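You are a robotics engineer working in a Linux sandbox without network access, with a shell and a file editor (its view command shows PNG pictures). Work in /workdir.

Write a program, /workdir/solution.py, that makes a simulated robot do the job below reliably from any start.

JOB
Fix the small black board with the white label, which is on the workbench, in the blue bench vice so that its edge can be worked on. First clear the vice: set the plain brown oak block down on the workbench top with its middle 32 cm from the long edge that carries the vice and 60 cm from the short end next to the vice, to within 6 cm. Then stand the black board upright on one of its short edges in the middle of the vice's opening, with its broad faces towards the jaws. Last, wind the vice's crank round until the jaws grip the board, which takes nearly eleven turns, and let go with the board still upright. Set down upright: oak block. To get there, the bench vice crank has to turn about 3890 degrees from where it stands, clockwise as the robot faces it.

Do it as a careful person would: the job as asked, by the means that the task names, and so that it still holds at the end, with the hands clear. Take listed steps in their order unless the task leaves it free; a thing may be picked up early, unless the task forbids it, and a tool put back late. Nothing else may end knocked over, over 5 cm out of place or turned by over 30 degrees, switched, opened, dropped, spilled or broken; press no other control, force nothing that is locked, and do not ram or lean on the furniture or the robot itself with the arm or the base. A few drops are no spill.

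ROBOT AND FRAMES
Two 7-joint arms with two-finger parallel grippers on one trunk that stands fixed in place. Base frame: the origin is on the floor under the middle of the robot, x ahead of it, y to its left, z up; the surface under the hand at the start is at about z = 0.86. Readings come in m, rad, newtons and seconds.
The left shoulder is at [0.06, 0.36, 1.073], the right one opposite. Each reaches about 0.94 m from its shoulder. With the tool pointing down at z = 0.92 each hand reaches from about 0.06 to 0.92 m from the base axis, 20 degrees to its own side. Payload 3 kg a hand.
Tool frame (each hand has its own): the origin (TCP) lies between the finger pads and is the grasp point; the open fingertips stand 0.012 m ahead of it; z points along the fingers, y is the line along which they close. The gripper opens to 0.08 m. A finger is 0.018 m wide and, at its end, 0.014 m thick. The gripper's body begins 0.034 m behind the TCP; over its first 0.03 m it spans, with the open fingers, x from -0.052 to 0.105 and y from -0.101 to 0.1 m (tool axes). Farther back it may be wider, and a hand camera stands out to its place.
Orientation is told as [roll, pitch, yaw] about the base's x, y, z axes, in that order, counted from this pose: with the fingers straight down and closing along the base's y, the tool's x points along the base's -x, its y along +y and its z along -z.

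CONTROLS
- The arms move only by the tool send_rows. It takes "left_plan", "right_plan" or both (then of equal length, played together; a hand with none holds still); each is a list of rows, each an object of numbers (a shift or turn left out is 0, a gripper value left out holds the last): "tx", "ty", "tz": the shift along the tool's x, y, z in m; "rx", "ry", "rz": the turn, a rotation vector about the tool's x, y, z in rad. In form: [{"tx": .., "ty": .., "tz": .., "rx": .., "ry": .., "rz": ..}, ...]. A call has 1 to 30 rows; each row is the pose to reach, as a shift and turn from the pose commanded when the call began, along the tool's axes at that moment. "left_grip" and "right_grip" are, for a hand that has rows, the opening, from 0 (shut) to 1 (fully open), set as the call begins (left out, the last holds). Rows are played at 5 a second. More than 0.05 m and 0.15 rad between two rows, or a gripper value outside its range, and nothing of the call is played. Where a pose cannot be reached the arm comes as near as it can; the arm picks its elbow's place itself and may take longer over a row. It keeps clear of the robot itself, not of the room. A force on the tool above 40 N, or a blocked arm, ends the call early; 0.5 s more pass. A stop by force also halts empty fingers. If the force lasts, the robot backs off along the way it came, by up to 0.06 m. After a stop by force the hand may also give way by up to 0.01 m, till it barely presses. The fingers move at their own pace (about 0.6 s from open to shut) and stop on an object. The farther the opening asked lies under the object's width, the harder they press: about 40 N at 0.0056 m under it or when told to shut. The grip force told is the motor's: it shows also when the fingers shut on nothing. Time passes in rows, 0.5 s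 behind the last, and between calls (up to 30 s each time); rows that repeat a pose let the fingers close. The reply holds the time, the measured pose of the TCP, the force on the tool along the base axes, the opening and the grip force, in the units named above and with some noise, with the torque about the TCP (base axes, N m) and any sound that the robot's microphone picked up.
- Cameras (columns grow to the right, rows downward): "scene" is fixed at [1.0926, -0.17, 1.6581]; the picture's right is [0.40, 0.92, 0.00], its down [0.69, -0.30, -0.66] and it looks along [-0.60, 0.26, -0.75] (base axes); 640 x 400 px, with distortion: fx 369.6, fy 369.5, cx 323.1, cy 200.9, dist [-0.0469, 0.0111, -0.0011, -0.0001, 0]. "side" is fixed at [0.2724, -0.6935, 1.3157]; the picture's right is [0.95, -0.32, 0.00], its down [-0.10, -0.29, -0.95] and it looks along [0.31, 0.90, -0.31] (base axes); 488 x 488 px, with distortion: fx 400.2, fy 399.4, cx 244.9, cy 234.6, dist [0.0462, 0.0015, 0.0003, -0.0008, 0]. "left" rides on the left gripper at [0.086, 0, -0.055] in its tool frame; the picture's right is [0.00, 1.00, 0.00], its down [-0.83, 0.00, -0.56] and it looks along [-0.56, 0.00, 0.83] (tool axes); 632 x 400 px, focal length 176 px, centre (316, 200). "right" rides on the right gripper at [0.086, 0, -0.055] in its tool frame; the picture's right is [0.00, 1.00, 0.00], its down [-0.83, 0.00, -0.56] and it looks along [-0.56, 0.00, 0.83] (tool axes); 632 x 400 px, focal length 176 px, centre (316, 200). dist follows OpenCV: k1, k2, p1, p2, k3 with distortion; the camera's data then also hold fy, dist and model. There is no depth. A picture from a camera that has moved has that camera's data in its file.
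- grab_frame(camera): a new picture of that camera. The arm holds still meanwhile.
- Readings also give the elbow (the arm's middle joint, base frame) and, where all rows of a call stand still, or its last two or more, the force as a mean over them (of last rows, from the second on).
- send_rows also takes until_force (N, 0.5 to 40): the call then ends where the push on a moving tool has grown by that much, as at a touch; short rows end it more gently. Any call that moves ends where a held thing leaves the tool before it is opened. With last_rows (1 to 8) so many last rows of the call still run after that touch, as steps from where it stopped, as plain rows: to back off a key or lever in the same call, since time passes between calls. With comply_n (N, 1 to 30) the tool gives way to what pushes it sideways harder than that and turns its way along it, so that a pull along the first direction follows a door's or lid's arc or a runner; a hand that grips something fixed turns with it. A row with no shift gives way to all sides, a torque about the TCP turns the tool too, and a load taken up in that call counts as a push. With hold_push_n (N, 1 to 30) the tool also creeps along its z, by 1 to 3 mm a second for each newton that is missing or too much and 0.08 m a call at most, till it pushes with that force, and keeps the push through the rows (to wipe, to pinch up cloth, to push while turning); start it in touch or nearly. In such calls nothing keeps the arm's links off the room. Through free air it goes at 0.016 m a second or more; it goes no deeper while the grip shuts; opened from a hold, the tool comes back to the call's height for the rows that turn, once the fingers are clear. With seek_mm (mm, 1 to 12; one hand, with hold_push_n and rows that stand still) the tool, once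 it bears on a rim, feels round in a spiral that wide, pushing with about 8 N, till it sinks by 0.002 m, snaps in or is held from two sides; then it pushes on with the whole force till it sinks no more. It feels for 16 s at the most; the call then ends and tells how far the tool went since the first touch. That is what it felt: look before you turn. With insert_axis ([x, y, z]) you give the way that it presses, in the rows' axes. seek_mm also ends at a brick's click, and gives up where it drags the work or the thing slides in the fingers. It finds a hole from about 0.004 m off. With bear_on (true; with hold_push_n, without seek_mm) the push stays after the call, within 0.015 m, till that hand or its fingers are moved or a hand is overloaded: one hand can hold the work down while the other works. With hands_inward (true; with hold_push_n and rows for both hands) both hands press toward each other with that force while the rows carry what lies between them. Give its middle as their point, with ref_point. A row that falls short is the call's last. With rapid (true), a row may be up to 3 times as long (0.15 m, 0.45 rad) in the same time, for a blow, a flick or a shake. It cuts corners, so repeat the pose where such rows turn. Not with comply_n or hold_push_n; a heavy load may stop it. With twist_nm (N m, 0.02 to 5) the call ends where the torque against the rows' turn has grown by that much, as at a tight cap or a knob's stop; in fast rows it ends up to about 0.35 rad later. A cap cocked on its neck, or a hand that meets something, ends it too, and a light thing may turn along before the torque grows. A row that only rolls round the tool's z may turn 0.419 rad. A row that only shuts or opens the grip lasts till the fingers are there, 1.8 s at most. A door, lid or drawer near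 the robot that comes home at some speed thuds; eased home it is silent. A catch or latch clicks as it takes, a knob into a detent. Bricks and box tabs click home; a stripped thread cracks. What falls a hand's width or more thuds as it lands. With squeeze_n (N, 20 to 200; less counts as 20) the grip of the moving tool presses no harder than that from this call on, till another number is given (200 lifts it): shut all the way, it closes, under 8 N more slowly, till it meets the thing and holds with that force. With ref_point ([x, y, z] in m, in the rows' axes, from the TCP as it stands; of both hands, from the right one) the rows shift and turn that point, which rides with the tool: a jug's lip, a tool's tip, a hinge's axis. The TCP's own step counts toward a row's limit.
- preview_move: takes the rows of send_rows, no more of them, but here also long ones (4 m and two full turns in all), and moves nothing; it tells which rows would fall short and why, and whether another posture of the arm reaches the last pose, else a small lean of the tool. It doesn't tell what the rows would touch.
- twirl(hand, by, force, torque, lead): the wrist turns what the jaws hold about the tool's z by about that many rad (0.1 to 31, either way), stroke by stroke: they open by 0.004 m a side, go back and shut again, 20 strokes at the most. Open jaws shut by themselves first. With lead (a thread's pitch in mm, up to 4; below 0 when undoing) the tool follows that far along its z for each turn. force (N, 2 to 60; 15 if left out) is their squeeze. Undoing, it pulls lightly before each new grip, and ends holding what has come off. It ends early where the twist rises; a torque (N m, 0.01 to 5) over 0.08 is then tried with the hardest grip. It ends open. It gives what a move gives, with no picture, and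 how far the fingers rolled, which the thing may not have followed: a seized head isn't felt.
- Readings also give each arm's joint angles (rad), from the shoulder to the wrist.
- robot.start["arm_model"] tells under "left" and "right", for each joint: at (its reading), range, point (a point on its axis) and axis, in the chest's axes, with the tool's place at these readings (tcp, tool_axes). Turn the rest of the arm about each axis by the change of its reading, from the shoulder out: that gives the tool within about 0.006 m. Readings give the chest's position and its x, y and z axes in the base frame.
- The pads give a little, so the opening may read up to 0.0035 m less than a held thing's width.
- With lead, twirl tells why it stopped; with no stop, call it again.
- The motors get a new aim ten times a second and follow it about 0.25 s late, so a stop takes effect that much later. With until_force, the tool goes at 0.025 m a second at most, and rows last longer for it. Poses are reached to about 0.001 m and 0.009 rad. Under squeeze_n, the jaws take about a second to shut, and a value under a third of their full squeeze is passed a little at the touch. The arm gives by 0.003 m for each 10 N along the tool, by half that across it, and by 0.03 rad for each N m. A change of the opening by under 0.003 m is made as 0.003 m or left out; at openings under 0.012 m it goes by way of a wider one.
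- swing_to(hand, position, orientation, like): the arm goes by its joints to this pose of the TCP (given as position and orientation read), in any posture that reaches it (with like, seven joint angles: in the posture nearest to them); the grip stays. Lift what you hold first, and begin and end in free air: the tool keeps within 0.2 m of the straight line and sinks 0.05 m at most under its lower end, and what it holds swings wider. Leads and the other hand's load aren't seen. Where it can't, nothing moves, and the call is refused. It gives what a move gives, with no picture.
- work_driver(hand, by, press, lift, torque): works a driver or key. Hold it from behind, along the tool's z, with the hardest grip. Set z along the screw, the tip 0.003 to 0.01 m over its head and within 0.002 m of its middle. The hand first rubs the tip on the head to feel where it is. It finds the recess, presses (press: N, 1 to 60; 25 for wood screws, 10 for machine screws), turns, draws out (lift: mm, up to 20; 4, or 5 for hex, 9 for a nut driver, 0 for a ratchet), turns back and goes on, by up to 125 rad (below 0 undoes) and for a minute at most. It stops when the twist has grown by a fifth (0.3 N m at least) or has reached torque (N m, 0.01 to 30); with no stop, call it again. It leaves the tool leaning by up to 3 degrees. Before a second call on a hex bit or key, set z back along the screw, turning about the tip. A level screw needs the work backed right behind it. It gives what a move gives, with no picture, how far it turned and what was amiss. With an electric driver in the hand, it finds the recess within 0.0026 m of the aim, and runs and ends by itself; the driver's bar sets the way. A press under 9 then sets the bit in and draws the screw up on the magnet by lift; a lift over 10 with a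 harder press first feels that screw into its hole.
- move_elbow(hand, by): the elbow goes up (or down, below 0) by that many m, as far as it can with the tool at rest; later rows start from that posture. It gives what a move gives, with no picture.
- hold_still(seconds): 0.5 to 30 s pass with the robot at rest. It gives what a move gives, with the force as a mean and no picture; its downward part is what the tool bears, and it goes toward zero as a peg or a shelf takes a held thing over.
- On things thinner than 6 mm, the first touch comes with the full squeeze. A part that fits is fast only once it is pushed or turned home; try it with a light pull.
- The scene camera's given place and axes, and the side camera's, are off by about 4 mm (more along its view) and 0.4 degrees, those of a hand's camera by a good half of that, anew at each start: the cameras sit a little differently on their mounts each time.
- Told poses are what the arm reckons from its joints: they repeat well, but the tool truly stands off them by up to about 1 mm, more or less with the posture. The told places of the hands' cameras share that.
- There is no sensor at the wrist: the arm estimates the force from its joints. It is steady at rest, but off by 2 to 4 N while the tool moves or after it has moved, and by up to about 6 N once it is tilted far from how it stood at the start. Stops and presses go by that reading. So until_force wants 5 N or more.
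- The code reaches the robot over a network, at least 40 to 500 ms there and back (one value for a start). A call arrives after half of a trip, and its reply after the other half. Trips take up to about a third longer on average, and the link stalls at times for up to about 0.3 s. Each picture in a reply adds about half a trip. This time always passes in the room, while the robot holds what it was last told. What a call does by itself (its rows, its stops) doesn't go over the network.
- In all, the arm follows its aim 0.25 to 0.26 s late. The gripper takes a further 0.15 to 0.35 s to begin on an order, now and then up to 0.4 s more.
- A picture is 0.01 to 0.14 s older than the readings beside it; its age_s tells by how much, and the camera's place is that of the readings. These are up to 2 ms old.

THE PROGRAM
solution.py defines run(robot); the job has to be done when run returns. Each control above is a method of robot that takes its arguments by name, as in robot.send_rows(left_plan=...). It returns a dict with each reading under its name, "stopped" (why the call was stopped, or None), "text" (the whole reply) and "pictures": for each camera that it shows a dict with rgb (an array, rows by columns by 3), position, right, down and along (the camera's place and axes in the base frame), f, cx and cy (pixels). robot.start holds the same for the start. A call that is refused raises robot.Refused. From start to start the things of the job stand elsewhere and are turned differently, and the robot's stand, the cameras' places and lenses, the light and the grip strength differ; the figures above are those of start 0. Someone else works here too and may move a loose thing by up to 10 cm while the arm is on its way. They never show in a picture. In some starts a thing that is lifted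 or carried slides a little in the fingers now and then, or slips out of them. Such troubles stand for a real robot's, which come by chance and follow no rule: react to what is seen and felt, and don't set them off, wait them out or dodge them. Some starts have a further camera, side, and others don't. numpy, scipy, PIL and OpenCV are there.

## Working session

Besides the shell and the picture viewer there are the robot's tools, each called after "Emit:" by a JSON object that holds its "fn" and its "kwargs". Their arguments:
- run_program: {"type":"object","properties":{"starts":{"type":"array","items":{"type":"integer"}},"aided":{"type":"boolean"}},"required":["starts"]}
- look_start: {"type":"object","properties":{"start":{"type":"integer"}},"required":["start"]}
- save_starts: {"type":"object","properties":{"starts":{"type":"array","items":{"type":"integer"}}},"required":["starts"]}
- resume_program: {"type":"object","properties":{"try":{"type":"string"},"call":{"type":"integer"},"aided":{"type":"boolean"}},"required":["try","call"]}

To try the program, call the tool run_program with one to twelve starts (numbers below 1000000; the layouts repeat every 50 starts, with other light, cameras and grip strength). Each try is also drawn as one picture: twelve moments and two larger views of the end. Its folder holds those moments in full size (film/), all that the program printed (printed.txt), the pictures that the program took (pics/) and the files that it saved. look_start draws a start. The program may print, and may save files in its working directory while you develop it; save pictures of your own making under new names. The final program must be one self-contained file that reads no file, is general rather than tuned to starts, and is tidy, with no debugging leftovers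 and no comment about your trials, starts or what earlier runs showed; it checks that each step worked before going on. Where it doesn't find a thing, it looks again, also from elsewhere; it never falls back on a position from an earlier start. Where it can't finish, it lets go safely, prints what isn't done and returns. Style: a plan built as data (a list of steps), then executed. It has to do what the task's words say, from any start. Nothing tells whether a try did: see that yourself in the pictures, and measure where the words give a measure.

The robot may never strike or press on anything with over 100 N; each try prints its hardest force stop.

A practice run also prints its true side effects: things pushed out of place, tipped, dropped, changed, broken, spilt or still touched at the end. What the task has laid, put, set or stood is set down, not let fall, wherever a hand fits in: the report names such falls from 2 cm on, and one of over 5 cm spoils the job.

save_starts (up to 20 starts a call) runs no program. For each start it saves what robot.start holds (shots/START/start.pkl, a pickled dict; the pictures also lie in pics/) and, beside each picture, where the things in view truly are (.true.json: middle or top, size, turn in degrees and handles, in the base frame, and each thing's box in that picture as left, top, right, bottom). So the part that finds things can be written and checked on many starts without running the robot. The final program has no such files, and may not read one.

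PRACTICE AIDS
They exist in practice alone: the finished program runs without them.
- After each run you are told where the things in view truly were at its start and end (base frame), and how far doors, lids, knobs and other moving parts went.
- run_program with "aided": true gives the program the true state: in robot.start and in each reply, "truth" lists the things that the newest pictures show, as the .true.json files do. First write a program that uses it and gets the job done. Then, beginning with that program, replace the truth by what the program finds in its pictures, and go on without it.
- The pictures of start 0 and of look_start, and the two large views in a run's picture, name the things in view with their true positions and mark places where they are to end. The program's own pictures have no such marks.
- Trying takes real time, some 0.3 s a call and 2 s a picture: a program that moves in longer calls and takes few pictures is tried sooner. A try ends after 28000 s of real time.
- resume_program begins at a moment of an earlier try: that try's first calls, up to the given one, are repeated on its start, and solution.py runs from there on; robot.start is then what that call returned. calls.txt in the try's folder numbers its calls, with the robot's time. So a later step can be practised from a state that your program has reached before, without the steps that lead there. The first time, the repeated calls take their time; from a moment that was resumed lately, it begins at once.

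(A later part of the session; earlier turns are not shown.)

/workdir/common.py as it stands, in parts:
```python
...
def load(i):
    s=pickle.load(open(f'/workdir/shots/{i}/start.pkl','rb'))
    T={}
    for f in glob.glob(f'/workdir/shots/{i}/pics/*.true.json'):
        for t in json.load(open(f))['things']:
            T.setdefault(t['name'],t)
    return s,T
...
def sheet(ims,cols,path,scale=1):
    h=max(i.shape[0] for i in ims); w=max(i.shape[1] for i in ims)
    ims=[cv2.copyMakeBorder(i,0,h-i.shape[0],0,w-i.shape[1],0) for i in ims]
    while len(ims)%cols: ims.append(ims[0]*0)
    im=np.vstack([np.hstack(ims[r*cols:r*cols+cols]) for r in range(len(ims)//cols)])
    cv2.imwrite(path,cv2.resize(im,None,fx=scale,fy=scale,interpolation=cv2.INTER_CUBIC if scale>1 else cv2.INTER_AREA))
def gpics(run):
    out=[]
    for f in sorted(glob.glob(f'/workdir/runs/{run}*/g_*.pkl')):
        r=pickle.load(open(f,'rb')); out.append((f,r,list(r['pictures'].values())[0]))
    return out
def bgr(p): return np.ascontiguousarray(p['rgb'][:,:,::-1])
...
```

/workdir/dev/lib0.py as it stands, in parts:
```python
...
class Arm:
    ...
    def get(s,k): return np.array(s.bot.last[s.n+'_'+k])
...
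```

```bash
cd /workdir; ls; ls dev dev/parts runs; cat dev/parts/10_head.py dev/parts/20_model.py dev/parts/30_kin.py
```

```text
common.py
dev
pics
runs
shots
solution.py
start0
v
dev:
e1.py
e2.py
e3.py
lib0.py
parts
t_crank.py
t_ik.py

dev/parts:
10_head.py
20_model.py
30_kin.py

runs:
003_start2
004_start2
005_start2
"""Clear a bench vice, stand the black board in it and wind it shut.

Poses are 4 x 4 matrices in the robot's base frame, lengths are metres and angles radians.
The vice's frame lies on the bench top under the middle of the open jaws: x runs along the
screw away from the crank and z points up. The frame of a loose thing lies in its middle,
with x along its length.
"""
from collections import namedtuple
from itertools import product

import cv2
import numpy as np
from scipy import ndimage, optimize
from scipy.spatial.transform import Rotation

DEG = np.pi / 180
X, Y, Z = np.eye(3)
HANDS = ("left", "right")


class Trouble(Exception):
    """A step did not go as planned; the message says what was seen or felt."""


# ---------------------------------------------------------------- geometry

def shift(x=0.0, y=0.0, z=0.0):
    pose = np.eye(4)
    pose[:3, 3] = x, y, z
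    return pose


def turn(axis, angle=1.0):
    pose = np.eye(4)
    pose[:3, :3] = Rotation.from_rotvec(np.multiply(axis, angle)).as_matrix()
    return pose


def lean(tilt):
    """The tool with its camera towards -x and its fingers down, leaning towards +x by tilt."""
    return turn(Y, np.pi - tilt)


def inverse(pose):
    return np.linalg.inv(pose)


def apply(pose, points):
    """Points (n, 3) carried by one pose, or by each of a stack of poses."""
    return np.asarray(points) @ np.swapaxes(pose[..., :3, :3], -1, -2) + pose[..., None, :3, 3]


def place(pose):
    return pose[..., :3, 3]


def heading(direction):
    return np.arctan2(direction[1], direction[0])


def wrap(angle):
    return (angle + np.pi) % (2 * np.pi) - np.pi


def rotation_vector(pose):
    return Rotation.from_matrix(pose[..., :3, :3]).as_rotvec()


def apart(a, b):
    """Distance and angle between two poses."""
    return np.linalg.norm(place(a) - place(b)), np.linalg.norm(rotation_vector(inverse(a) @ b))


def blend(a, b, count):
    """count poses on the straight way from a (left out) to b."""
    part = np.arange(1, count + 1)[:, None] / count
    poses = np.tile(np.eye(4), (count, 1, 1))
    poses[:, :3, :3] = a[:3, :3] @ Rotation.from_rotvec(part * rotation_vector(inverse(a) @ b)).as_matrix()
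    poses[:, :3, 3] = place(a) + part * (place(b) - place(a))
    return poses


def densify(keys, step, twist):
    """The way through the key poses, without the first, in steps no longer than given."""
    legs = []
    for a, b in zip(keys, keys[1:]):
        distance, angle = apart(a, b)
        legs.append(blend(a, b, int(max(1, np.ceil(distance / step), np.ceil(angle / twist)))))
    return np.concatenate(legs)


def grid(*axes):
    return np.array(list(product(*axes)), float)


class Box(namedtuple("Box", "pose half chamfer")):
    """A box given by the pose of its middle and its half sizes."""

    @classmethod
    def spanning(cls, x, y, z, chamfer=0.0):
        low, high = np.transpose([x, y, z])
        return cls(shift(*(low + high) / 2), (high - low) / 2, chamfer)

    def at(self, pose):
        return self._replace(pose=pose @ self.pose)

    def corners(self):
        return apply(self.pose, grid(*[(-1, 1)] * 3) * self.half)

    def distance(self, points):
        beyond = np.abs((points - place(self.pose)) @ self.pose[:3, :3]) - self.half
        return np.linalg.norm(np.maximum(beyond, 0), axis=-1) + np.minimum(beyond.max(-1), 0)


# ---------------------------------------------------------------- the things and the robot

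BENCH_HEIGHT = 0.86
BOARD = Box(np.eye(4), np.array([0.050, 0.035, 0.008]), 0.0)
OAK = Box(np.eye(4), np.array([0.050, 0.0225, 0.030]), 0.0)
VICE = {
    "foot": Box.spanning((-0.047, 0.137), (-0.079, 0.079), (0.0, 0.012), 0.002),
    "body": Box.spanning((-0.020, 0.132), (-0.036, 0.036), (0.012, 0.064), 0.006),
    "fixed jaw": Box.spanning((0.041, 0.075), (-0.058, 0.058), (0.066, 0.120), 0.004),
    "anvil": Box.spanning((0.078, 0.124), (-0.030, 0.030), (0.064, 0.112), 0.007),
    "moving jaw": Box.spanning((-0.077, -0.040), (-0.058, 0.058), (0.070, 0.120), 0.004),
    "nut": Box.spanning((-0.082, -0.044), (-0.032, 0.032), (0.020, 0.070), 0.004),
    "slide": Box.spanning((-0.115, 0.041), (-0.024, 0.024), (0.058, 0.070), 0.001),
    "end plate": Box.spanning((-0.131, -0.114), (-0.030, 0.030), (0.010, 0.072), 0.004),
}
SLIDE_TOP, JAW_TOP = 0.070, 0.120
CRANK_HEIGHT, CRANK_RADIUS, CRANK_GRIP_X, HANDLE_WIDTH = 0.040, 0.070, -0.190, 0.020
PEDESTAL = Box.spanning((-0.20, 0.17), (-0.50, 0.50), (0.0, 0.745))

# Balls (x, y, z, radius) in the tool's frame that cover the hand, its camera and the last link.
HAND_BALLS = np.array(
    [(0, y, z, r) for y in (-0.08, -0.04, 0, 0.04, 0.08) for z, r in ((-0.056, 0.026), (-0.098, 0.032))]
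    + [(-0.036, y, -0.064, 0.023) for y in (-0.012, 0.012)]
    + [(0.094, y, -0.068, 0.021) for y in (-0.010, 0.010)]
    + [(0.055, 0, -0.086, 0.014), (0, 0, -0.145, 0.05), (0, 0, -0.2, 0.052), (0, 0, -0.245, 0.05)]
    + [(0, y, -0.128, 0.034) for y in (-0.065, 0.065)])


# ---------------------------------------------------------------- kinematics and clearance

class Chain:
    """One arm's kinematics, worked for many postures (n, 7) at once."""

    def __init__(self, model, chest, side):
        self.side = side
        self.zero = np.array(model["at"])
        self.low, self.high = np.array(model["range"]).T
        self.points = apply(chest, model["point"])
        self.axes = np.array(model["axis"]) @ chest[:3, :3].T
        self.axes /= np.linalg.norm(self.axes, axis=1, keepdims=True)
        self.skews = np.cross(np.eye(3), self.axes[:, None])
        tool_axes = Rotation.from_matrix(np.transpose(model["tool_axes"]))
        self.tool = chest @ shift(*model["tcp"]) @ turn(tool_axes.as_rotvec())

    def forward(self, joints):
        """The tool's poses, and a point on each joint's axis with that axis."""
        link = np.tile(np.eye(4), (len(joints), 1, 1))
        points, axes = [], []
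        for point, axis, skew, angle in zip(self.points, self.axes, self.skews, (joints - self.zero).T):
            points.append(link[:, :3, :3] @ point + place(link))
            axes.append(link[:, :3, :3] @ axis)
            sine, cosine = np.sin(angle)[:, None, None], np.cos(angle)[:, None, None]
            link[:, :3, :3] = link[:, :3, :3] @ (np.eye(3) + sine * skew + (1 - cosine) * (skew @ skew))
            link[:, :3, 3] = points[-1] - link[:, :3, :3] @ point
        return link @ self.tool, np.stack(points, 1), np.stack(axes, 1)

    def solve(self, goals, joints, rounds, margin=0.0):
        """Least joint motion towards the goal poses; gives the postures and what they fall short by."""
        for left in range(rounds, -1, -1):
            tool, points, axes = self.forward(joints)
            twist = rotation_vector(goals[:, :3, :3] @ tool[:, :3, :3].transpose(0, 2, 1))
            error = np.hstack([place(goals) - place(tool), 0.3 * twist])
            if not left:
                return joints, np.linalg.norm(error, axis=1)
            effect = np.concatenate([np.cross(axes, place(tool)[:, None] - points), 0.3 * axes], 2)
            normal = effect.transpose(0, 2, 1) @ effect + 1e-4 * np.eye(6)
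            change = (effect @ np.linalg.solve(normal, error[..., None]))[..., 0]
            change /= np.maximum(1, np.abs(change).max(1, keepdims=True) / 0.5)
            joints = np.clip(joints + change, self.low + margin, self.high - margin)

    def seeds(self, goals):
        """Elbow-up postures (n, k, 7) to solve from, with the elbow and the wrist turned variously."""
        offset = place(goals) - self.points[0]
        bearing = np.arctan2(offset[:, 1], offset[:, 0]) * self.axes[0, 2]
        postures = np.array([(-swivel, 0.5, 1.2 * swivel, 1.7, 0, 1.2, roll)
                             for swivel in (-0.6, 0, 0.6) for roll in (-2.6, -0.8, 1.0)])
        return postures + bearing[:, None, None] * np.eye(7)[0]

    def balls(self, joints):
        """Centres (n, k, 3) and radii (k) of balls that cover the hand and forearm, then the upper arm."""
        tool, points, axes = self.forward(joints)
        shoulder, elbow, wrist = points[:, 0], points[:, 3], points[:, 5]
        back = axes[:, 4] * np.sign(((elbow - wrist) * axes[:, 4]).sum(1, keepdims=True))
        strut = -self.side * axes[:, 5]
        forearm = [(0, 0.082, 0.052), (0, 0.03, 0.055), (0, -0.015, 0.055), (0.07, 0.09, 0.035),
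                   (0.14, 0.075, 0.04), (0.2, 0.02, 0.06), (0.28, 0, 0.062), (0.36, 0, 0.065)]
        parts = [(wrist + along * back + aside * strut, radius) for along, aside, radius in forearm]
        parts += [(elbow + aside * axes[:, 3], 0.068) for aside in (-0.05, 0.05)]
        parts += [((shoulder + points[:, 2]) / 2, 0.07)]
        parts += [(shoulder + aside * axes[:, 1], 0.07) for aside in (-0.06, 0.06)]
        parts += [(shoulder - depth * Z, 0.075) for depth in (0.1, 0.2, 0.28)]
        centres = np.concatenate([apply(tool, HAND_BALLS[:, :3]), np.stack([c for c, _ in parts], 1)], 1)
        return centres, np.append(HAND_BALLS[:, 3], [radius for _, radius in parts])
```

```bash
cd /workdir; cat common.py; cat dev/lib0.py; cat dev/t_crank.py
```

```text
import pickle, json, glob, numpy as np, cv2
def load(i):
    s=pickle.load(open(f'/workdir/shots/{i}/start.pkl','rb'))
    T={}
    for f in glob.glob(f'/workdir/shots/{i}/pics/*.true.json'):
        for t in json.load(open(f))['things']:
            T.setdefault(t['name'],t)
    return s,T
from scipy.spatial.transform import Rotation as Rot
def proj(p,P):
    P=np.atleast_2d(np.asarray(P,float))-np.asarray(p['position'])
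    z=P@np.asarray(p['along']); x=P@np.asarray(p['right'])/z; y=P@np.asarray(p['down'])/z
    if 'dist' in p:
        k1,k2,p1,p2,k3=p['dist']; r=x*x+y*y; g=1+k1*r+k2*r*r+k3*r**3
        x,y=x*g+2*p1*x*y+p2*(r+2*x*x), y*g+p1*(r+2*y*y)+2*p2*x*y
    return np.stack([p['f']*x+p['cx'],p.get('fy',p['f'])*y+p['cy']],1)
def ortho(p,o,ex,ey,xr,yr,res):
    xs=np.arange(xr[0],xr[1],res); ys=np.arange(yr[0],yr[1],res)
    X,Y=np.meshgrid(xs,ys)
    P=np.asarray(o)+X[...,None]*np.asarray(ex)+Y[...,None]*np.asarray(ey)
    uv=proj(p,P.reshape(-1,3)).reshape(X.shape+(2,)).astype(np.float32)-0.5
    return cv2.remap(np.ascontiguousarray(p['rgb'][:,:,::-1]),uv[...,0],uv[...,1],cv2.INTER_CUBIC)
def grid(im,xr,yr,res,step=0.02):
    im=im.copy(); o=im.copy()
    for x in np.arange(np.ceil(xr[0]/step)*step,xr[1],step):
        u=int(round((x-xr[0])/res)); cv2.line(o,(u,0),(u,im.shape[0]),(0,255,255),1); cv2.putText(im,'%d'%round(x*1000),(u+1,12),0,0.35,(0,255,0),1)
    for y in np.arange(np.ceil(yr[0]/step)*step,yr[1],step):
        v=int(round((y-yr[0])/res)); cv2.line(o,(0,v),(im.shape[1],v),(0,255,255),1); cv2.putText(im,'%d'%round(y*1000),(1,v-2),0,0.35,(0,255,0),1)
    return cv2.addWeighted(im,0.75,o,0.25,0)
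def sheet(ims,cols,path,scale=1):
    h=max(i.shape[0] for i in ims); w=max(i.shape[1] for i in ims)
    ims=[cv2.copyMakeBorder(i,0,h-i.shape[0],0,w-i.shape[1],0) for i in ims]
    while len(ims)%cols: ims.append(ims[0]*0)
    im=np.vstack([np.hstack(ims[r*cols:r*cols+cols]) for r in range(len(ims)//cols)])
    cv2.imwrite(path,cv2.resize(im,None,fx=scale,fy=scale,interpolation=cv2.INTER_CUBIC if scale>1 else cv2.INTER_AREA))
def gpics(run):
    out=[]
    for f in sorted(glob.glob(f'/workdir/runs/{run}*/g_*.pkl')):
        r=pickle.load(open(f,'rb')); out.append((f,r,list(r['pictures'].values())[0]))
    return out
def bgr(p): return np.ascontiguousarray(p['rgb'][:,:,::-1])
def vframe(T):
    v=T['vice throat']; a=np.radians(round(v['yaw'])); M=np.eye(4); M[:3,:3]=Rot.from_euler('z',a).as_matrix(); M[:3,3]=np.array(v['top'])*[1,1,0]+[0,0,0.86]; return M
def bframe(t):
    M=np.eye(4); M[:3,:3]=Rot.from_euler('z',np.radians(t['yaw'])).as_matrix(); M[:3,3]=t['centre']; return M
def ap(M,P): return np.asarray(P,float)@M[:3,:3].T+M[:3,3]
import numpy as np, cv2, pickle
from scipy.spatial.transform import Rotation as Rot, Slerp
UP=np.array([0,0,1.]); DOWN=np.diag([-1.,1,-1])
def rot(axis,a): return Rot.from_rotvec(np.asarray(axis,float)*a).as_matrix()
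def eul2R(e): return Rot.from_euler('xyz',e).as_matrix()@DOWN
def R2eul(R): return Rot.from_matrix(R@DOWN).as_euler('xyz')
class Kin:
    def __init__(s,m,chest):
        s.at=np.array(m['at']); s.lo,s.hi=np.array(m['range']).T
        s.pt=np.array(m['point'])+chest; ax=np.array(m['axis']); s.ax=ax/np.linalg.norm(ax,axis=1)[:,None]
        s.tcp=np.array(m['tcp'])+chest; s.R=Rot.from_matrix(np.array(m['tool_axes']).T).as_matrix()
        s.K=np.array([np.cross(np.eye(3),a) for a in s.ax]); s.K2=s.K@s.K
    def fk(s,q):
        q=np.atleast_2d(q); n=len(q); R=np.tile(np.eye(3),(n,1,1)); t=np.zeros((n,3)); P=[];A=[]
        for j in range(7):
            p=R@s.pt[j]+t; P.append(p); A.append(R@s.ax[j])
            d=(q[:,j]-s.at[j])[:,None,None]
            R=R@(np.eye(3)+np.sin(d)*s.K[j]+(1-np.cos(d))*s.K2[j]); t=p-R@s.pt[j]
        return R@s.tcp+t,R@s.R,np.stack(P,1),np.stack(A,1)
    def ik(s,p,R,q,it=60,margin=0.05):
        q=np.atleast_2d(q).astype(float).copy()
        for k in range(it):
            x,Q,P,A=s.fk(q)
            e=np.hstack([p-x,0.3*Rot.from_matrix(R@Q.transpose(0,2,1)).as_rotvec()])
            J=np.concatenate([np.cross(A,x[:,None]-P),0.3*A],2).transpose(0,2,1)
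            dq=(J.transpose(0,2,1)@np.linalg.solve(J@J.transpose(0,2,1)+4e-4*np.eye(6),e[...,None]))[...,0]
            dq/=np.maximum(1,np.abs(dq).max(1,keepdims=True)/0.4)
            q=np.clip(q+dq,s.lo+margin,s.hi-margin)
        return q,np.linalg.norm(e,axis=1)
class Arm:
    def __init__(s,bot,name):
        s.bot=bot; s.n=name; st=bot.last
        s.sync()
        if 'arm_model' in st: s.kin=Kin(st['arm_model'][name],np.array(st['chest position']))
    def sync(s): s.p,s.R=s.meas()
    def meas(s): r=s.bot.last; return np.array(r[s.n+'_position']),eul2R(r[s.n+'_orientation'])
    def get(s,k): return np.array(s.bot.last[s.n+'_'+k])
    def rows(s,poses):
        out=[]
        for p,R in poses:
            t=s.R.T@(p-s.p); r=Rot.from_matrix(s.R.T@R).as_rotvec()
            out.append(dict(zip(['tx','ty','tz','rx','ry','rz'],map(float,[*t,*r]))))
        return out
    def play(s,poses,grip=None,**kw):
        for i in range(0,len(poses),30):
            ch=poses[i:i+30]; a={s.n+'_plan':s.rows(ch)}
            if grip is not None: a[s.n+'_grip']=grip
            r=s.bot.do('send_rows',**a,**kw)
            s.p,s.R=ch[-1]
            if r['stopped']: s.sync(); break
        return r
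    def line(s,p,R=None,step=0.03,ang=0.12):
        R=s.R if R is None else R; p=np.array(p,float); rv=Rot.from_matrix(R@s.R.T).as_rotvec()
        n=int(max(1,np.ceil(np.linalg.norm(p-s.p)/step),np.ceil(np.linalg.norm(rv)/ang)))
        return [(s.p+(p-s.p)*k/n,rot(rv,k/n)@s.R) for k in range(1,n+1)]
    def move(s,p,R=None,step=0.03,ang=0.12,grip=None,**kw):
        r=s.play(s.line(p,R,step,ang),grip,**kw)
        pm,Rm=s.meas()
        print(s.n,'move',np.round(p,3),'err mm',np.round((pm-p)*1000,1),'F',s.get('force'),'w',s.get('grip_width'),'q',s.get('joint angles'),r['stopped'])
        return r
    def grip(s,g,n=5,**kw):
        r=s.play([(s.p,s.R)]*n,g,**kw); print(s.n,'grip',s.get('grip_width'),s.get('grip_force'),s.get('force'),r['stopped']); return r
    def swing(s,p,R,like=None):
        kw={} if like is None else {'like':[float(v) for v in like]}
        r=s.bot.do('swing_to',hand=s.n,position=[float(v) for v in p],orientation=[float(v) for v in R2eul(R)],**kw)
        s.sync(); print(s.n,'swing err',np.round((s.p-p)*1000,1),s.get('joint angles'),r['stopped']); return r
class Bot:
    def __init__(s,robot):
        s.robot=robot; s.last=dict(robot.start); s.L=Arm(s,'left'); s.Rr=Arm(s,'right'); s.truth={}; s.note(robot.start); s.k=0
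    def note(s,r):
        for t in r.get('truth') or []: s.truth[t['name']]=t
    def do(s,name,**kw):
        r=getattr(s.robot,name)(**kw); s.last.update(r); s.note(r); return r
    def grab(s,cam,tag=None):
        r=s.do('grab_frame',camera=cam); s.k+=1
        pickle.dump(r,open(f'g_{s.k:02d}_{tag or cam}.pkl','wb')); return r['pictures'][cam]
import sys; sys.path.insert(0,'/workdir')
for f in ['10_head','20_model','30_kin']: exec(open(f'/workdir/dev/parts/{f}.py').read())
from common import load,vframe
np.set_printoptions(precision=2,suppress=True,linewidth=170)
def cpose(V,ph,roll,tilt,flip):
    return V@shift(CRANK_GRIP_X,-CRANK_RADIUS*np.cos(ph),CRANK_HEIGHT-CRANK_RADIUS*np.sin(ph))@turn(X,roll)@lean(tilt)@turn(Z,flip)
for i in [0,2]:
    s,T=load(i); V=vframe(T); chest=shift(*s['chest position'])
    C={h:Chain(s['arm_model'][h],chest,sd) for h,sd in zip(HANDS,(1,-1))}
    for span in (45,60,90):
      res=[]
      for h,o in (HANDS,HANDS[::-1]):
        c=C[h]; oc,orad=C[o].balls(np.array([[-1.2,-0.3,0,2.2,0,1.2,0]]))
        cand=list(product((10,20,30,40),(0,180),range(-120,61,15)))
        routes=[]
        for tilt,flip,r0 in cand:
            r=[]
            for k in range(360//span):
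                r+=[cpose(V,(k*span+a)*DEG,(r0+a)*DEG,tilt*DEG,flip*DEG) for a in range(0,span+1,15)]
                r+=[cpose(V,(k*span+span)*DEG,(r0+a)*DEG,tilt*DEG,flip*DEG) for a in range(span-15,0,-15)]
            routes.append(r)
        routes=np.array(routes); sd=c.seeds(routes[:,0]); idx=np.repeat(np.arange(len(cand)),sd.shape[1])
        q,e=c.solve(routes[idx,0],sd.reshape(-1,7),40,0.15); k=e<0.002; q=q[k]; idx=idx[k]; q0=q.copy()
        mar=np.full(len(q),9.); stp=np.zeros(len(q)); err=stp.copy(); clr=np.full((3,len(q)),9.)
        for t in range(routes.shape[1]):
            q2,e=c.solve(routes[idx,t],q,3); stp=np.maximum(stp,np.abs(q2-q).max(1)); q=q2; err=np.maximum(err,e)
            mar=np.minimum(mar,np.minimum(q-c.low,c.high-q).min(1))
            b,r=c.balls(q); n=len(HAND_BALLS)+6
            d=(np.linalg.norm(b[:,:n,None]-oc[0],axis=-1)-r[:n,None]-orad).min((1,2))
            d2=(np.linalg.norm(b[:,:n,None]-b[:,None,-5:],axis=-1)-r[:n,None]-r[-5:]).min((1,2))
            d3=(PEDESTAL.distance(b[:,:n])-r[:n]).min(1)
            clr=np.minimum(clr,[d,d2,d3])
        sc=np.minimum(mar,0.4)-0.7*stp+8*np.minimum(clr.min(0),0.04)-100*err
        for j in range(len(q)): res.append((sc[j],h,cand[idx[j]],mar[j],stp[j],clr[:,j],err[j],q0[j],np.abs(q[j]-q0[j]).max()))
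      res.sort(key=lambda r:-r[0]); seen=set()
      print('start',i,'span',span)
      for r in res:
        key=(r[1],r[2][0])
        if key in seen: continue
        seen.add(key)
        if r[6]<0.003: print('  %.2f'%r[0],r[1],r[2],'mar %.2f step %.2f'%r[3:5],'clr',r[5],r[7],'drift %.2f'%r[8])
```

```bash
cd /workdir; cat dev/e3.py; cat runs/005_start2/calls.txt | cut -c1-150 | sed -n 30,70p; ls start0/pics; cat shots/2/pics/000_scene.true.json | head -c 3000
```

```text
def run(robot):
    b=Bot(robot); L,R=b.L,b.Rr
    print('arm_model' in robot.start)
    v=b.truth['vice throat']; a=np.radians(v['yaw']); V=rot(UP,a); o=np.array(v['top'])*[1,1,0]+[0,0,0.86]
    W=lambda x,y,z:o+V@[x,y,z]
    T=lambda tilt,yaw=0:V@rot(UP,np.radians(yaw))@rot([0,1,0],-np.radians(tilt))@DOWN
    def brd(cam):
        b.grab(cam); t=b.truth['finish sample']; print('BOARD',t); return np.array(t['centre']),t['yaw']
    c,yaw=brd('left'); u=rot(UP,np.radians(yaw))[:,0]; th=42
    g=c-0.035*u; g[2]=0.86+0.016
    L.move(g+[-0.03,0,0.16],T(0,yaw-180),grip=1.0)
    L.move(g+[0,0,0.10],T(-th,yaw-180)); brd('left')
    L.move(g+[0,0,0.03]); brd('left')
    L.move(g-[0,0,0.005],step=0.004,until_force=6); L.move(L.p+[0,0,0.001]); g=L.p.copy()
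    L.grip(0.0); brd('left')
    L.move(L.p+[0,0,0.03],step=0.015); brd('left')
    L.move(L.p+[-0.08,-0.03,0.12],T(0,yaw-180),ang=0.1); 
    L.move(W(0.05,-0.16,0.24),T(20,0),ang=0.1); brd('left')
    dz=g[2]-0.868
    L.move(W(-dz,0,0.24),T(90-th,0),ang=0.1); brd('left')
    L.move(W(-dz,0,0.17),step=0.015); brd('left')
    L.move(W(-dz,0,0.15),step=0.003,until_force=6); brd('left'); b.grab('scene')
    L.grip(1.0); brd('left')
    L.move(L.p+[-0.03,0,0.05],step=0.01); L.move(W(-0.02,0,0.28),T(0)); brd('left')
    L.move([0.35,0.70,1.25],DOWN)
    def C(ph,roll):
        return W(-0.19,-0.07*np.cos(ph),0.04-0.07*np.sin(ph)),rot(V[:,0],roll)@T(40)
    R.move(W(-0.2,-0.07,0.2),T(40)); p,Q=C(0,0); R.move(p,Q,step=0.02)
    ph=0; r0=np.radians(80); n=14; S=np.radians(90)
    for k in range(8):
        R.move(*C(ph,r0-S))
        R.grip(0.0,n=1,squeeze_n=200)
        R.play([C(ph+S*i/n,r0-S+S*i/n) for i in range(1,n+1)]); ph+=S
        print('STROKE',round(np.degrees(ph)),V.T@R.get('force'),V.T@R.get('ft_torque'),np.round((R.meas()[0]-R.p)*1000,1),R.get('grip_width'),R.get('grip_force'),R.get('joint angles'),b.truth['bench vice crank']['now'],b.last['stopped'])
        R.grip(0.45,n=1)
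    brd('scene'); print(b.truth['bench vice crank'])
30 56.6 s send_rows
31 57.5 s send_rows
32 59.5 s send_rows
33 59.5 s grab_frame
34 61.5 s send_rows
35 61.5 s grab_frame
36 63.7 s send_rows
37 69.1 s send_rows
38 69.1 s grab_frame
39 71.1 s send_rows
40 71.1 s grab_frame
41 72.7 s send_rows
42 72.7 s grab_frame
43 75.0 s send_rows
44 75.0 s grab_frame
45 75.1 s grab_frame
46 77.1 s send_rows
47 77.1 s grab_frame
48 78.9 s send_rows
49 81.2 s send_rows
50 81.2 s grab_frame
51 85.4 s send_rows
52 90.2 s send_rows
53 92.5 s send_rows
54 93.5 s send_rows
55 95.1 s send_rows
56 98.8 s send_rows
57 100.0 s send_rows
58 102.3 s send_rows
59 103.5 s send_rows
60 105.1 s send_rows
61 106.2 s send_rows
62 108.9 s send_rows
63 110.1 s send_rows
64 114.0 s send_rows
65 115.2 s send_rows
66 118.5 s send_rows
67 119.7 s send_rows
68 122.8 s send_rows
69 124.0 s send_rows
70 127.4 s send_rows
000_left.json
000_left.png
000_right.json
000_right.png
000_scene.json
000_scene.png
000_side.json
000_side.png
{"time_s": 0.0, "things": [{"name": "oak block for the vice", "centre": [0.59, 0.22, 1.01], "size": [0.1, 0.045, 0.06], "yaw": 0.0, "tilt": 0, "foot_top_z": [0.98, 1.04], "box": [245, 218, 313, 268]}, {"name": "assembly bench", "centre": [0.82, -0.65, 0.43], "size": [0.64, 2.1, 0.86], "yaw": 0.0, "tilt": 0, "foot_top_z": [0.0, 0.86], "box": [-3, 30, 350, 406]}, {"name": "finish sample", "centre": [0.906, 0.189, 0.868], "size": [0.1, 0.07, 0.016], "yaw": 84.0, "tilt": 0, "foot_top_z": [0.86, 0.876], "box": [91, 257, 153, 303]}, {"name": "vice throat", "top": [0.59, 0.22, 0.93], "size": [0.072, 0.048], "yaw": 0.0}, {"name": "bench vice crank", "centre": [0.428, 0.176, 0.9], "handles": [[0.402, 0.15, 0.9]], "moves": "turns", "axis": [1.0, 0.0, 0.0], "pivot": [0.46, 0.22, 0.9], "now": 0.0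, "shut_open": [0.0, 4680.0], "box": [358, 264, 409, 306]}, {"name": "bench vice moving jaw", "centre": [0.529, 0.22, 0.939], "moves": "slides", "axis": [1.0, 0.0, 0.0], "now": 0.0, "shut_open": [0.0, 0.078], "box": [300, 238, 335, 315]}, {"name": "drawer side with dowels first dowel", "centre": [0.59, -0.36, 0.901], "moves": "slides", "axis": [0.0, 0.0, -1.0], "now": 0.0, "shut_open": [0.0, 0.016]}]}
```

View /workdir/runs/005_start2/film.png

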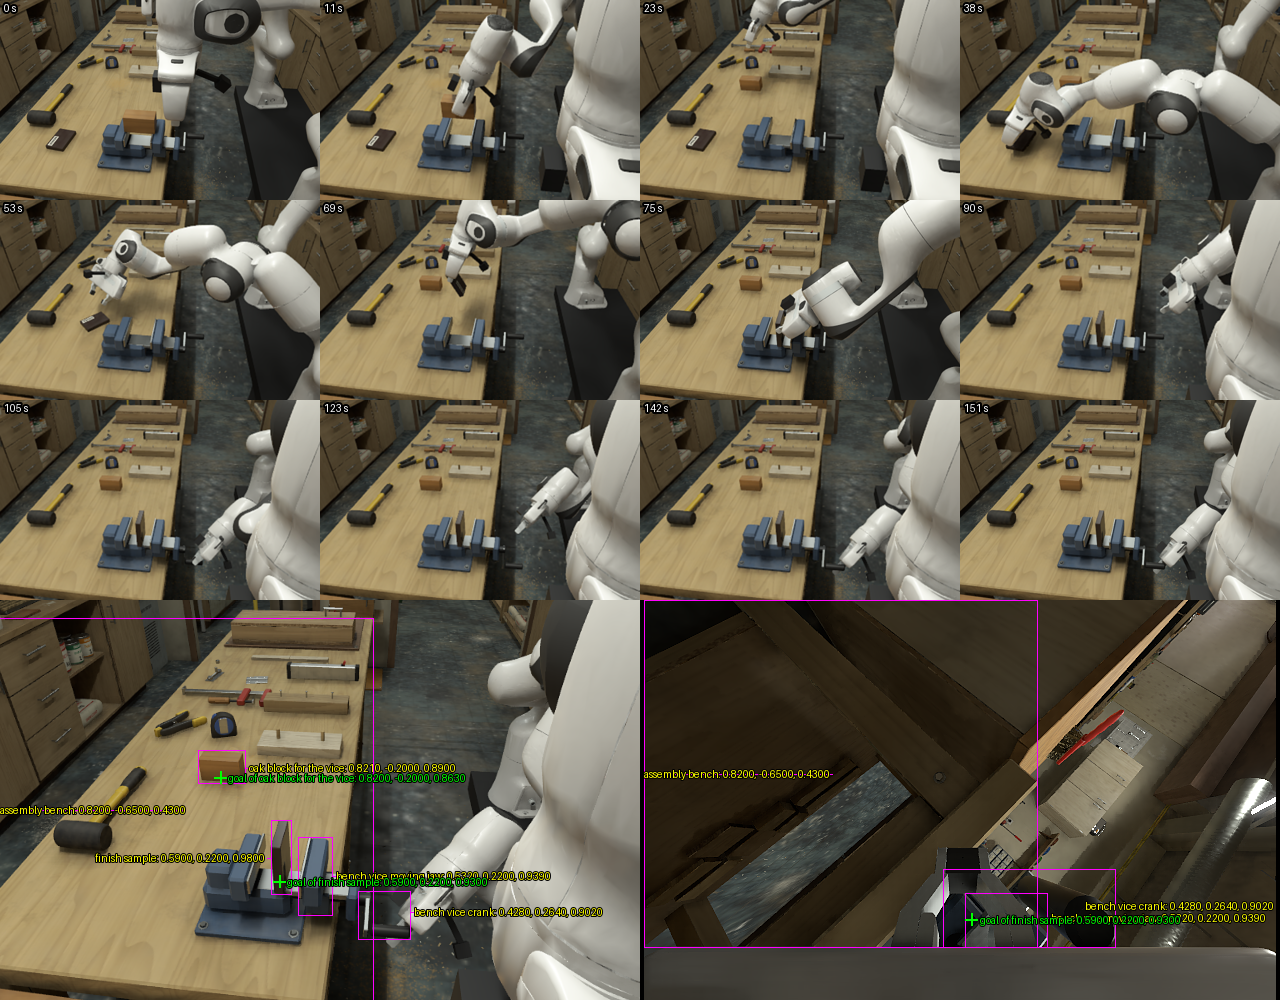

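```bash
cd /workdir; python3 -c "
from common import *
g=gpics('003')
for f,r,p in g: print(f, np.round(p['position'],3), np.round(p['along'],2))
sheet([bgr(p) for f,r,p in g][:12],3,'v/a.png',0.9)
for i in range(40):
    s,T=load(i)
    if i<6: print(i,[(k,t.get('size'),t.get('foot_top_z')) for k,t in T.items() if 'size' in t])
"; grep -n "fell short\|short" runs/005_start2/printed.txt | head
```

```text
/workdir/runs/003_start2/g_01_left.pkl [0.505 0.22  1.215] [ 0.56  0.   -0.83]
/workdir/runs/003_start2/g_02_left.pkl [0.405 0.22  1.195] [ 0.56 -0.   -0.83]
/workdir/runs/003_start2/g_03_right.pkl [0.488 0.22  1.173] [ 0.86 -0.   -0.51]
/workdir/runs/003_start2/g_04_right.pkl [0.489 0.22  1.033] [ 0.86 -0.   -0.51]
/workdir/runs/003_start2/g_05_right.pkl [ 0.689 -0.2    1.122] [ 0.86 -0.   -0.51]
/workdir/runs/003_start2/g_06_right.pkl [0.489 0.219 1.123] [ 0.86 -0.   -0.51]
/workdir/runs/003_start2/g_07_right.pkl [0.388 0.148 1.093] [ 0.86 -0.   -0.51]
/workdir/runs/003_start2/g_08_right.pkl [0.299 0.149 1.016] [ 0.94  0.   -0.35]
/workdir/runs/003_start2/g_09_right.pkl [0.297 0.148 0.896] [ 0.93  0.   -0.36]
/workdir/runs/003_start2/g_10_right.pkl [0.297 0.15  0.896] [ 0.93  0.   -0.36]
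/workdir/runs/003_start2/g_11_scene.pkl [0.446 0.844 1.534] [ 0.09 -0.82 -0.57]
/workdir/runs/003_start2/g_12_right.pkl [0.297 0.167 0.845] [ 0.93  0.   -0.36]
/workdir/runs/003_start2/g_13_right.pkl [0.297 0.218 0.824] [ 0.93 -0.   -0.36]
/workdir/runs/003_start2/g_14_right.pkl [0.297 0.267 0.846] [ 0.93  0.   -0.36]
/workdir/runs/003_start2/g_15_right.pkl [0.297 0.289 0.896] [ 0.93 -0.   -0.36]
/workdir/runs/003_start2/g_16_right.pkl [0.297 0.274 0.951] [ 0.94  0.01 -0.35]
/workdir/runs/003_start2/g_17_right.pkl [0.297 0.22  0.972] [ 0.94  0.   -0.35]
/workdir/runs/003_start2/g_18_right.pkl [0.296 0.171 0.947] [ 0.93  0.   -0.36]
/workdir/runs/003_start2/g_19_right.pkl [0.297 0.15  0.896] [ 0.93  0.   -0.36]
0 [('oak block for the vice', [0.1, 0.045, 0.06], [0.98, 1.04]), ('assembly bench', [0.64, 2.1, 0.86], [0.0, 0.86]), ('finish sample', [0.1, 0.07, 0.016], [0.86, 0.876]), ('vice throat', [0.072, 0.048], None), ('drawer side with dowels', [0.22, 0.09, 0.03], [0.86, 0.89])]
1 [('oak block for the vice', [0.1, 0.045, 0.06], [0.98, 1.04]), ('assembly bench', [0.64, 2.1, 0.86], [0.0, 0.86]), ('finish sample', [0.1, 0.07, 0.016], [0.86, 0.876]), ('vice throat', [0.072, 0.048], None), ('drawer side with dowels', [0.22, 0.09, 0.03], [0.86, 0.89])]
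2 [('oak block for the vice', [0.1, 0.045, 0.06], [0.98, 1.04]), ('assembly bench', [0.64, 2.1, 0.86], [0.0, 0.86]), ('finish sample', [0.1, 0.07, 0.016], [0.86, 0.876]), ('vice throat', [0.072, 0.048], None)]
3 [('oak block for the vice', [0.1, 0.045, 0.06], [0.98, 1.04]), ('assembly bench', [0.64, 2.1, 0.86], [0.0, 0.86]), ('finish sample', [0.1, 0.07, 0.016], [0.86, 0.876]), ('vice throat', [0.072, 0.048], None), ('drawer side with dowels', [0.22, 0.09, 0.03], [0.86, 0.89])]
4 [('oak block for the vice', [0.1, 0.045, 0.06], [0.98, 1.04]), ('assembly bench', [0.64, 2.1, 0.86], [0.0, 0.86]), ('finish sample', [0.1, 0.07, 0.016], [0.86, 0.876]), ('vice throat', [0.072, 0.048], None), ('drawer side with dowels', [0.22, 0.09, 0.03], [0.86, 0.89])]
5 [('oak block for the vice', [0.1, 0.045, 0.06], [0.98, 1.04]), ('assembly bench', [0.64, 2.1, 0.86], [0.0, 0.86]), ('finish sample', [0.1, 0.07, 0.016], [0.86, 0.876]), ('vice throat', [0.072, 0.048], None), ('drawer side with dowels', [0.22, 0.09, 0.03], [0.86, 0.89])]
```

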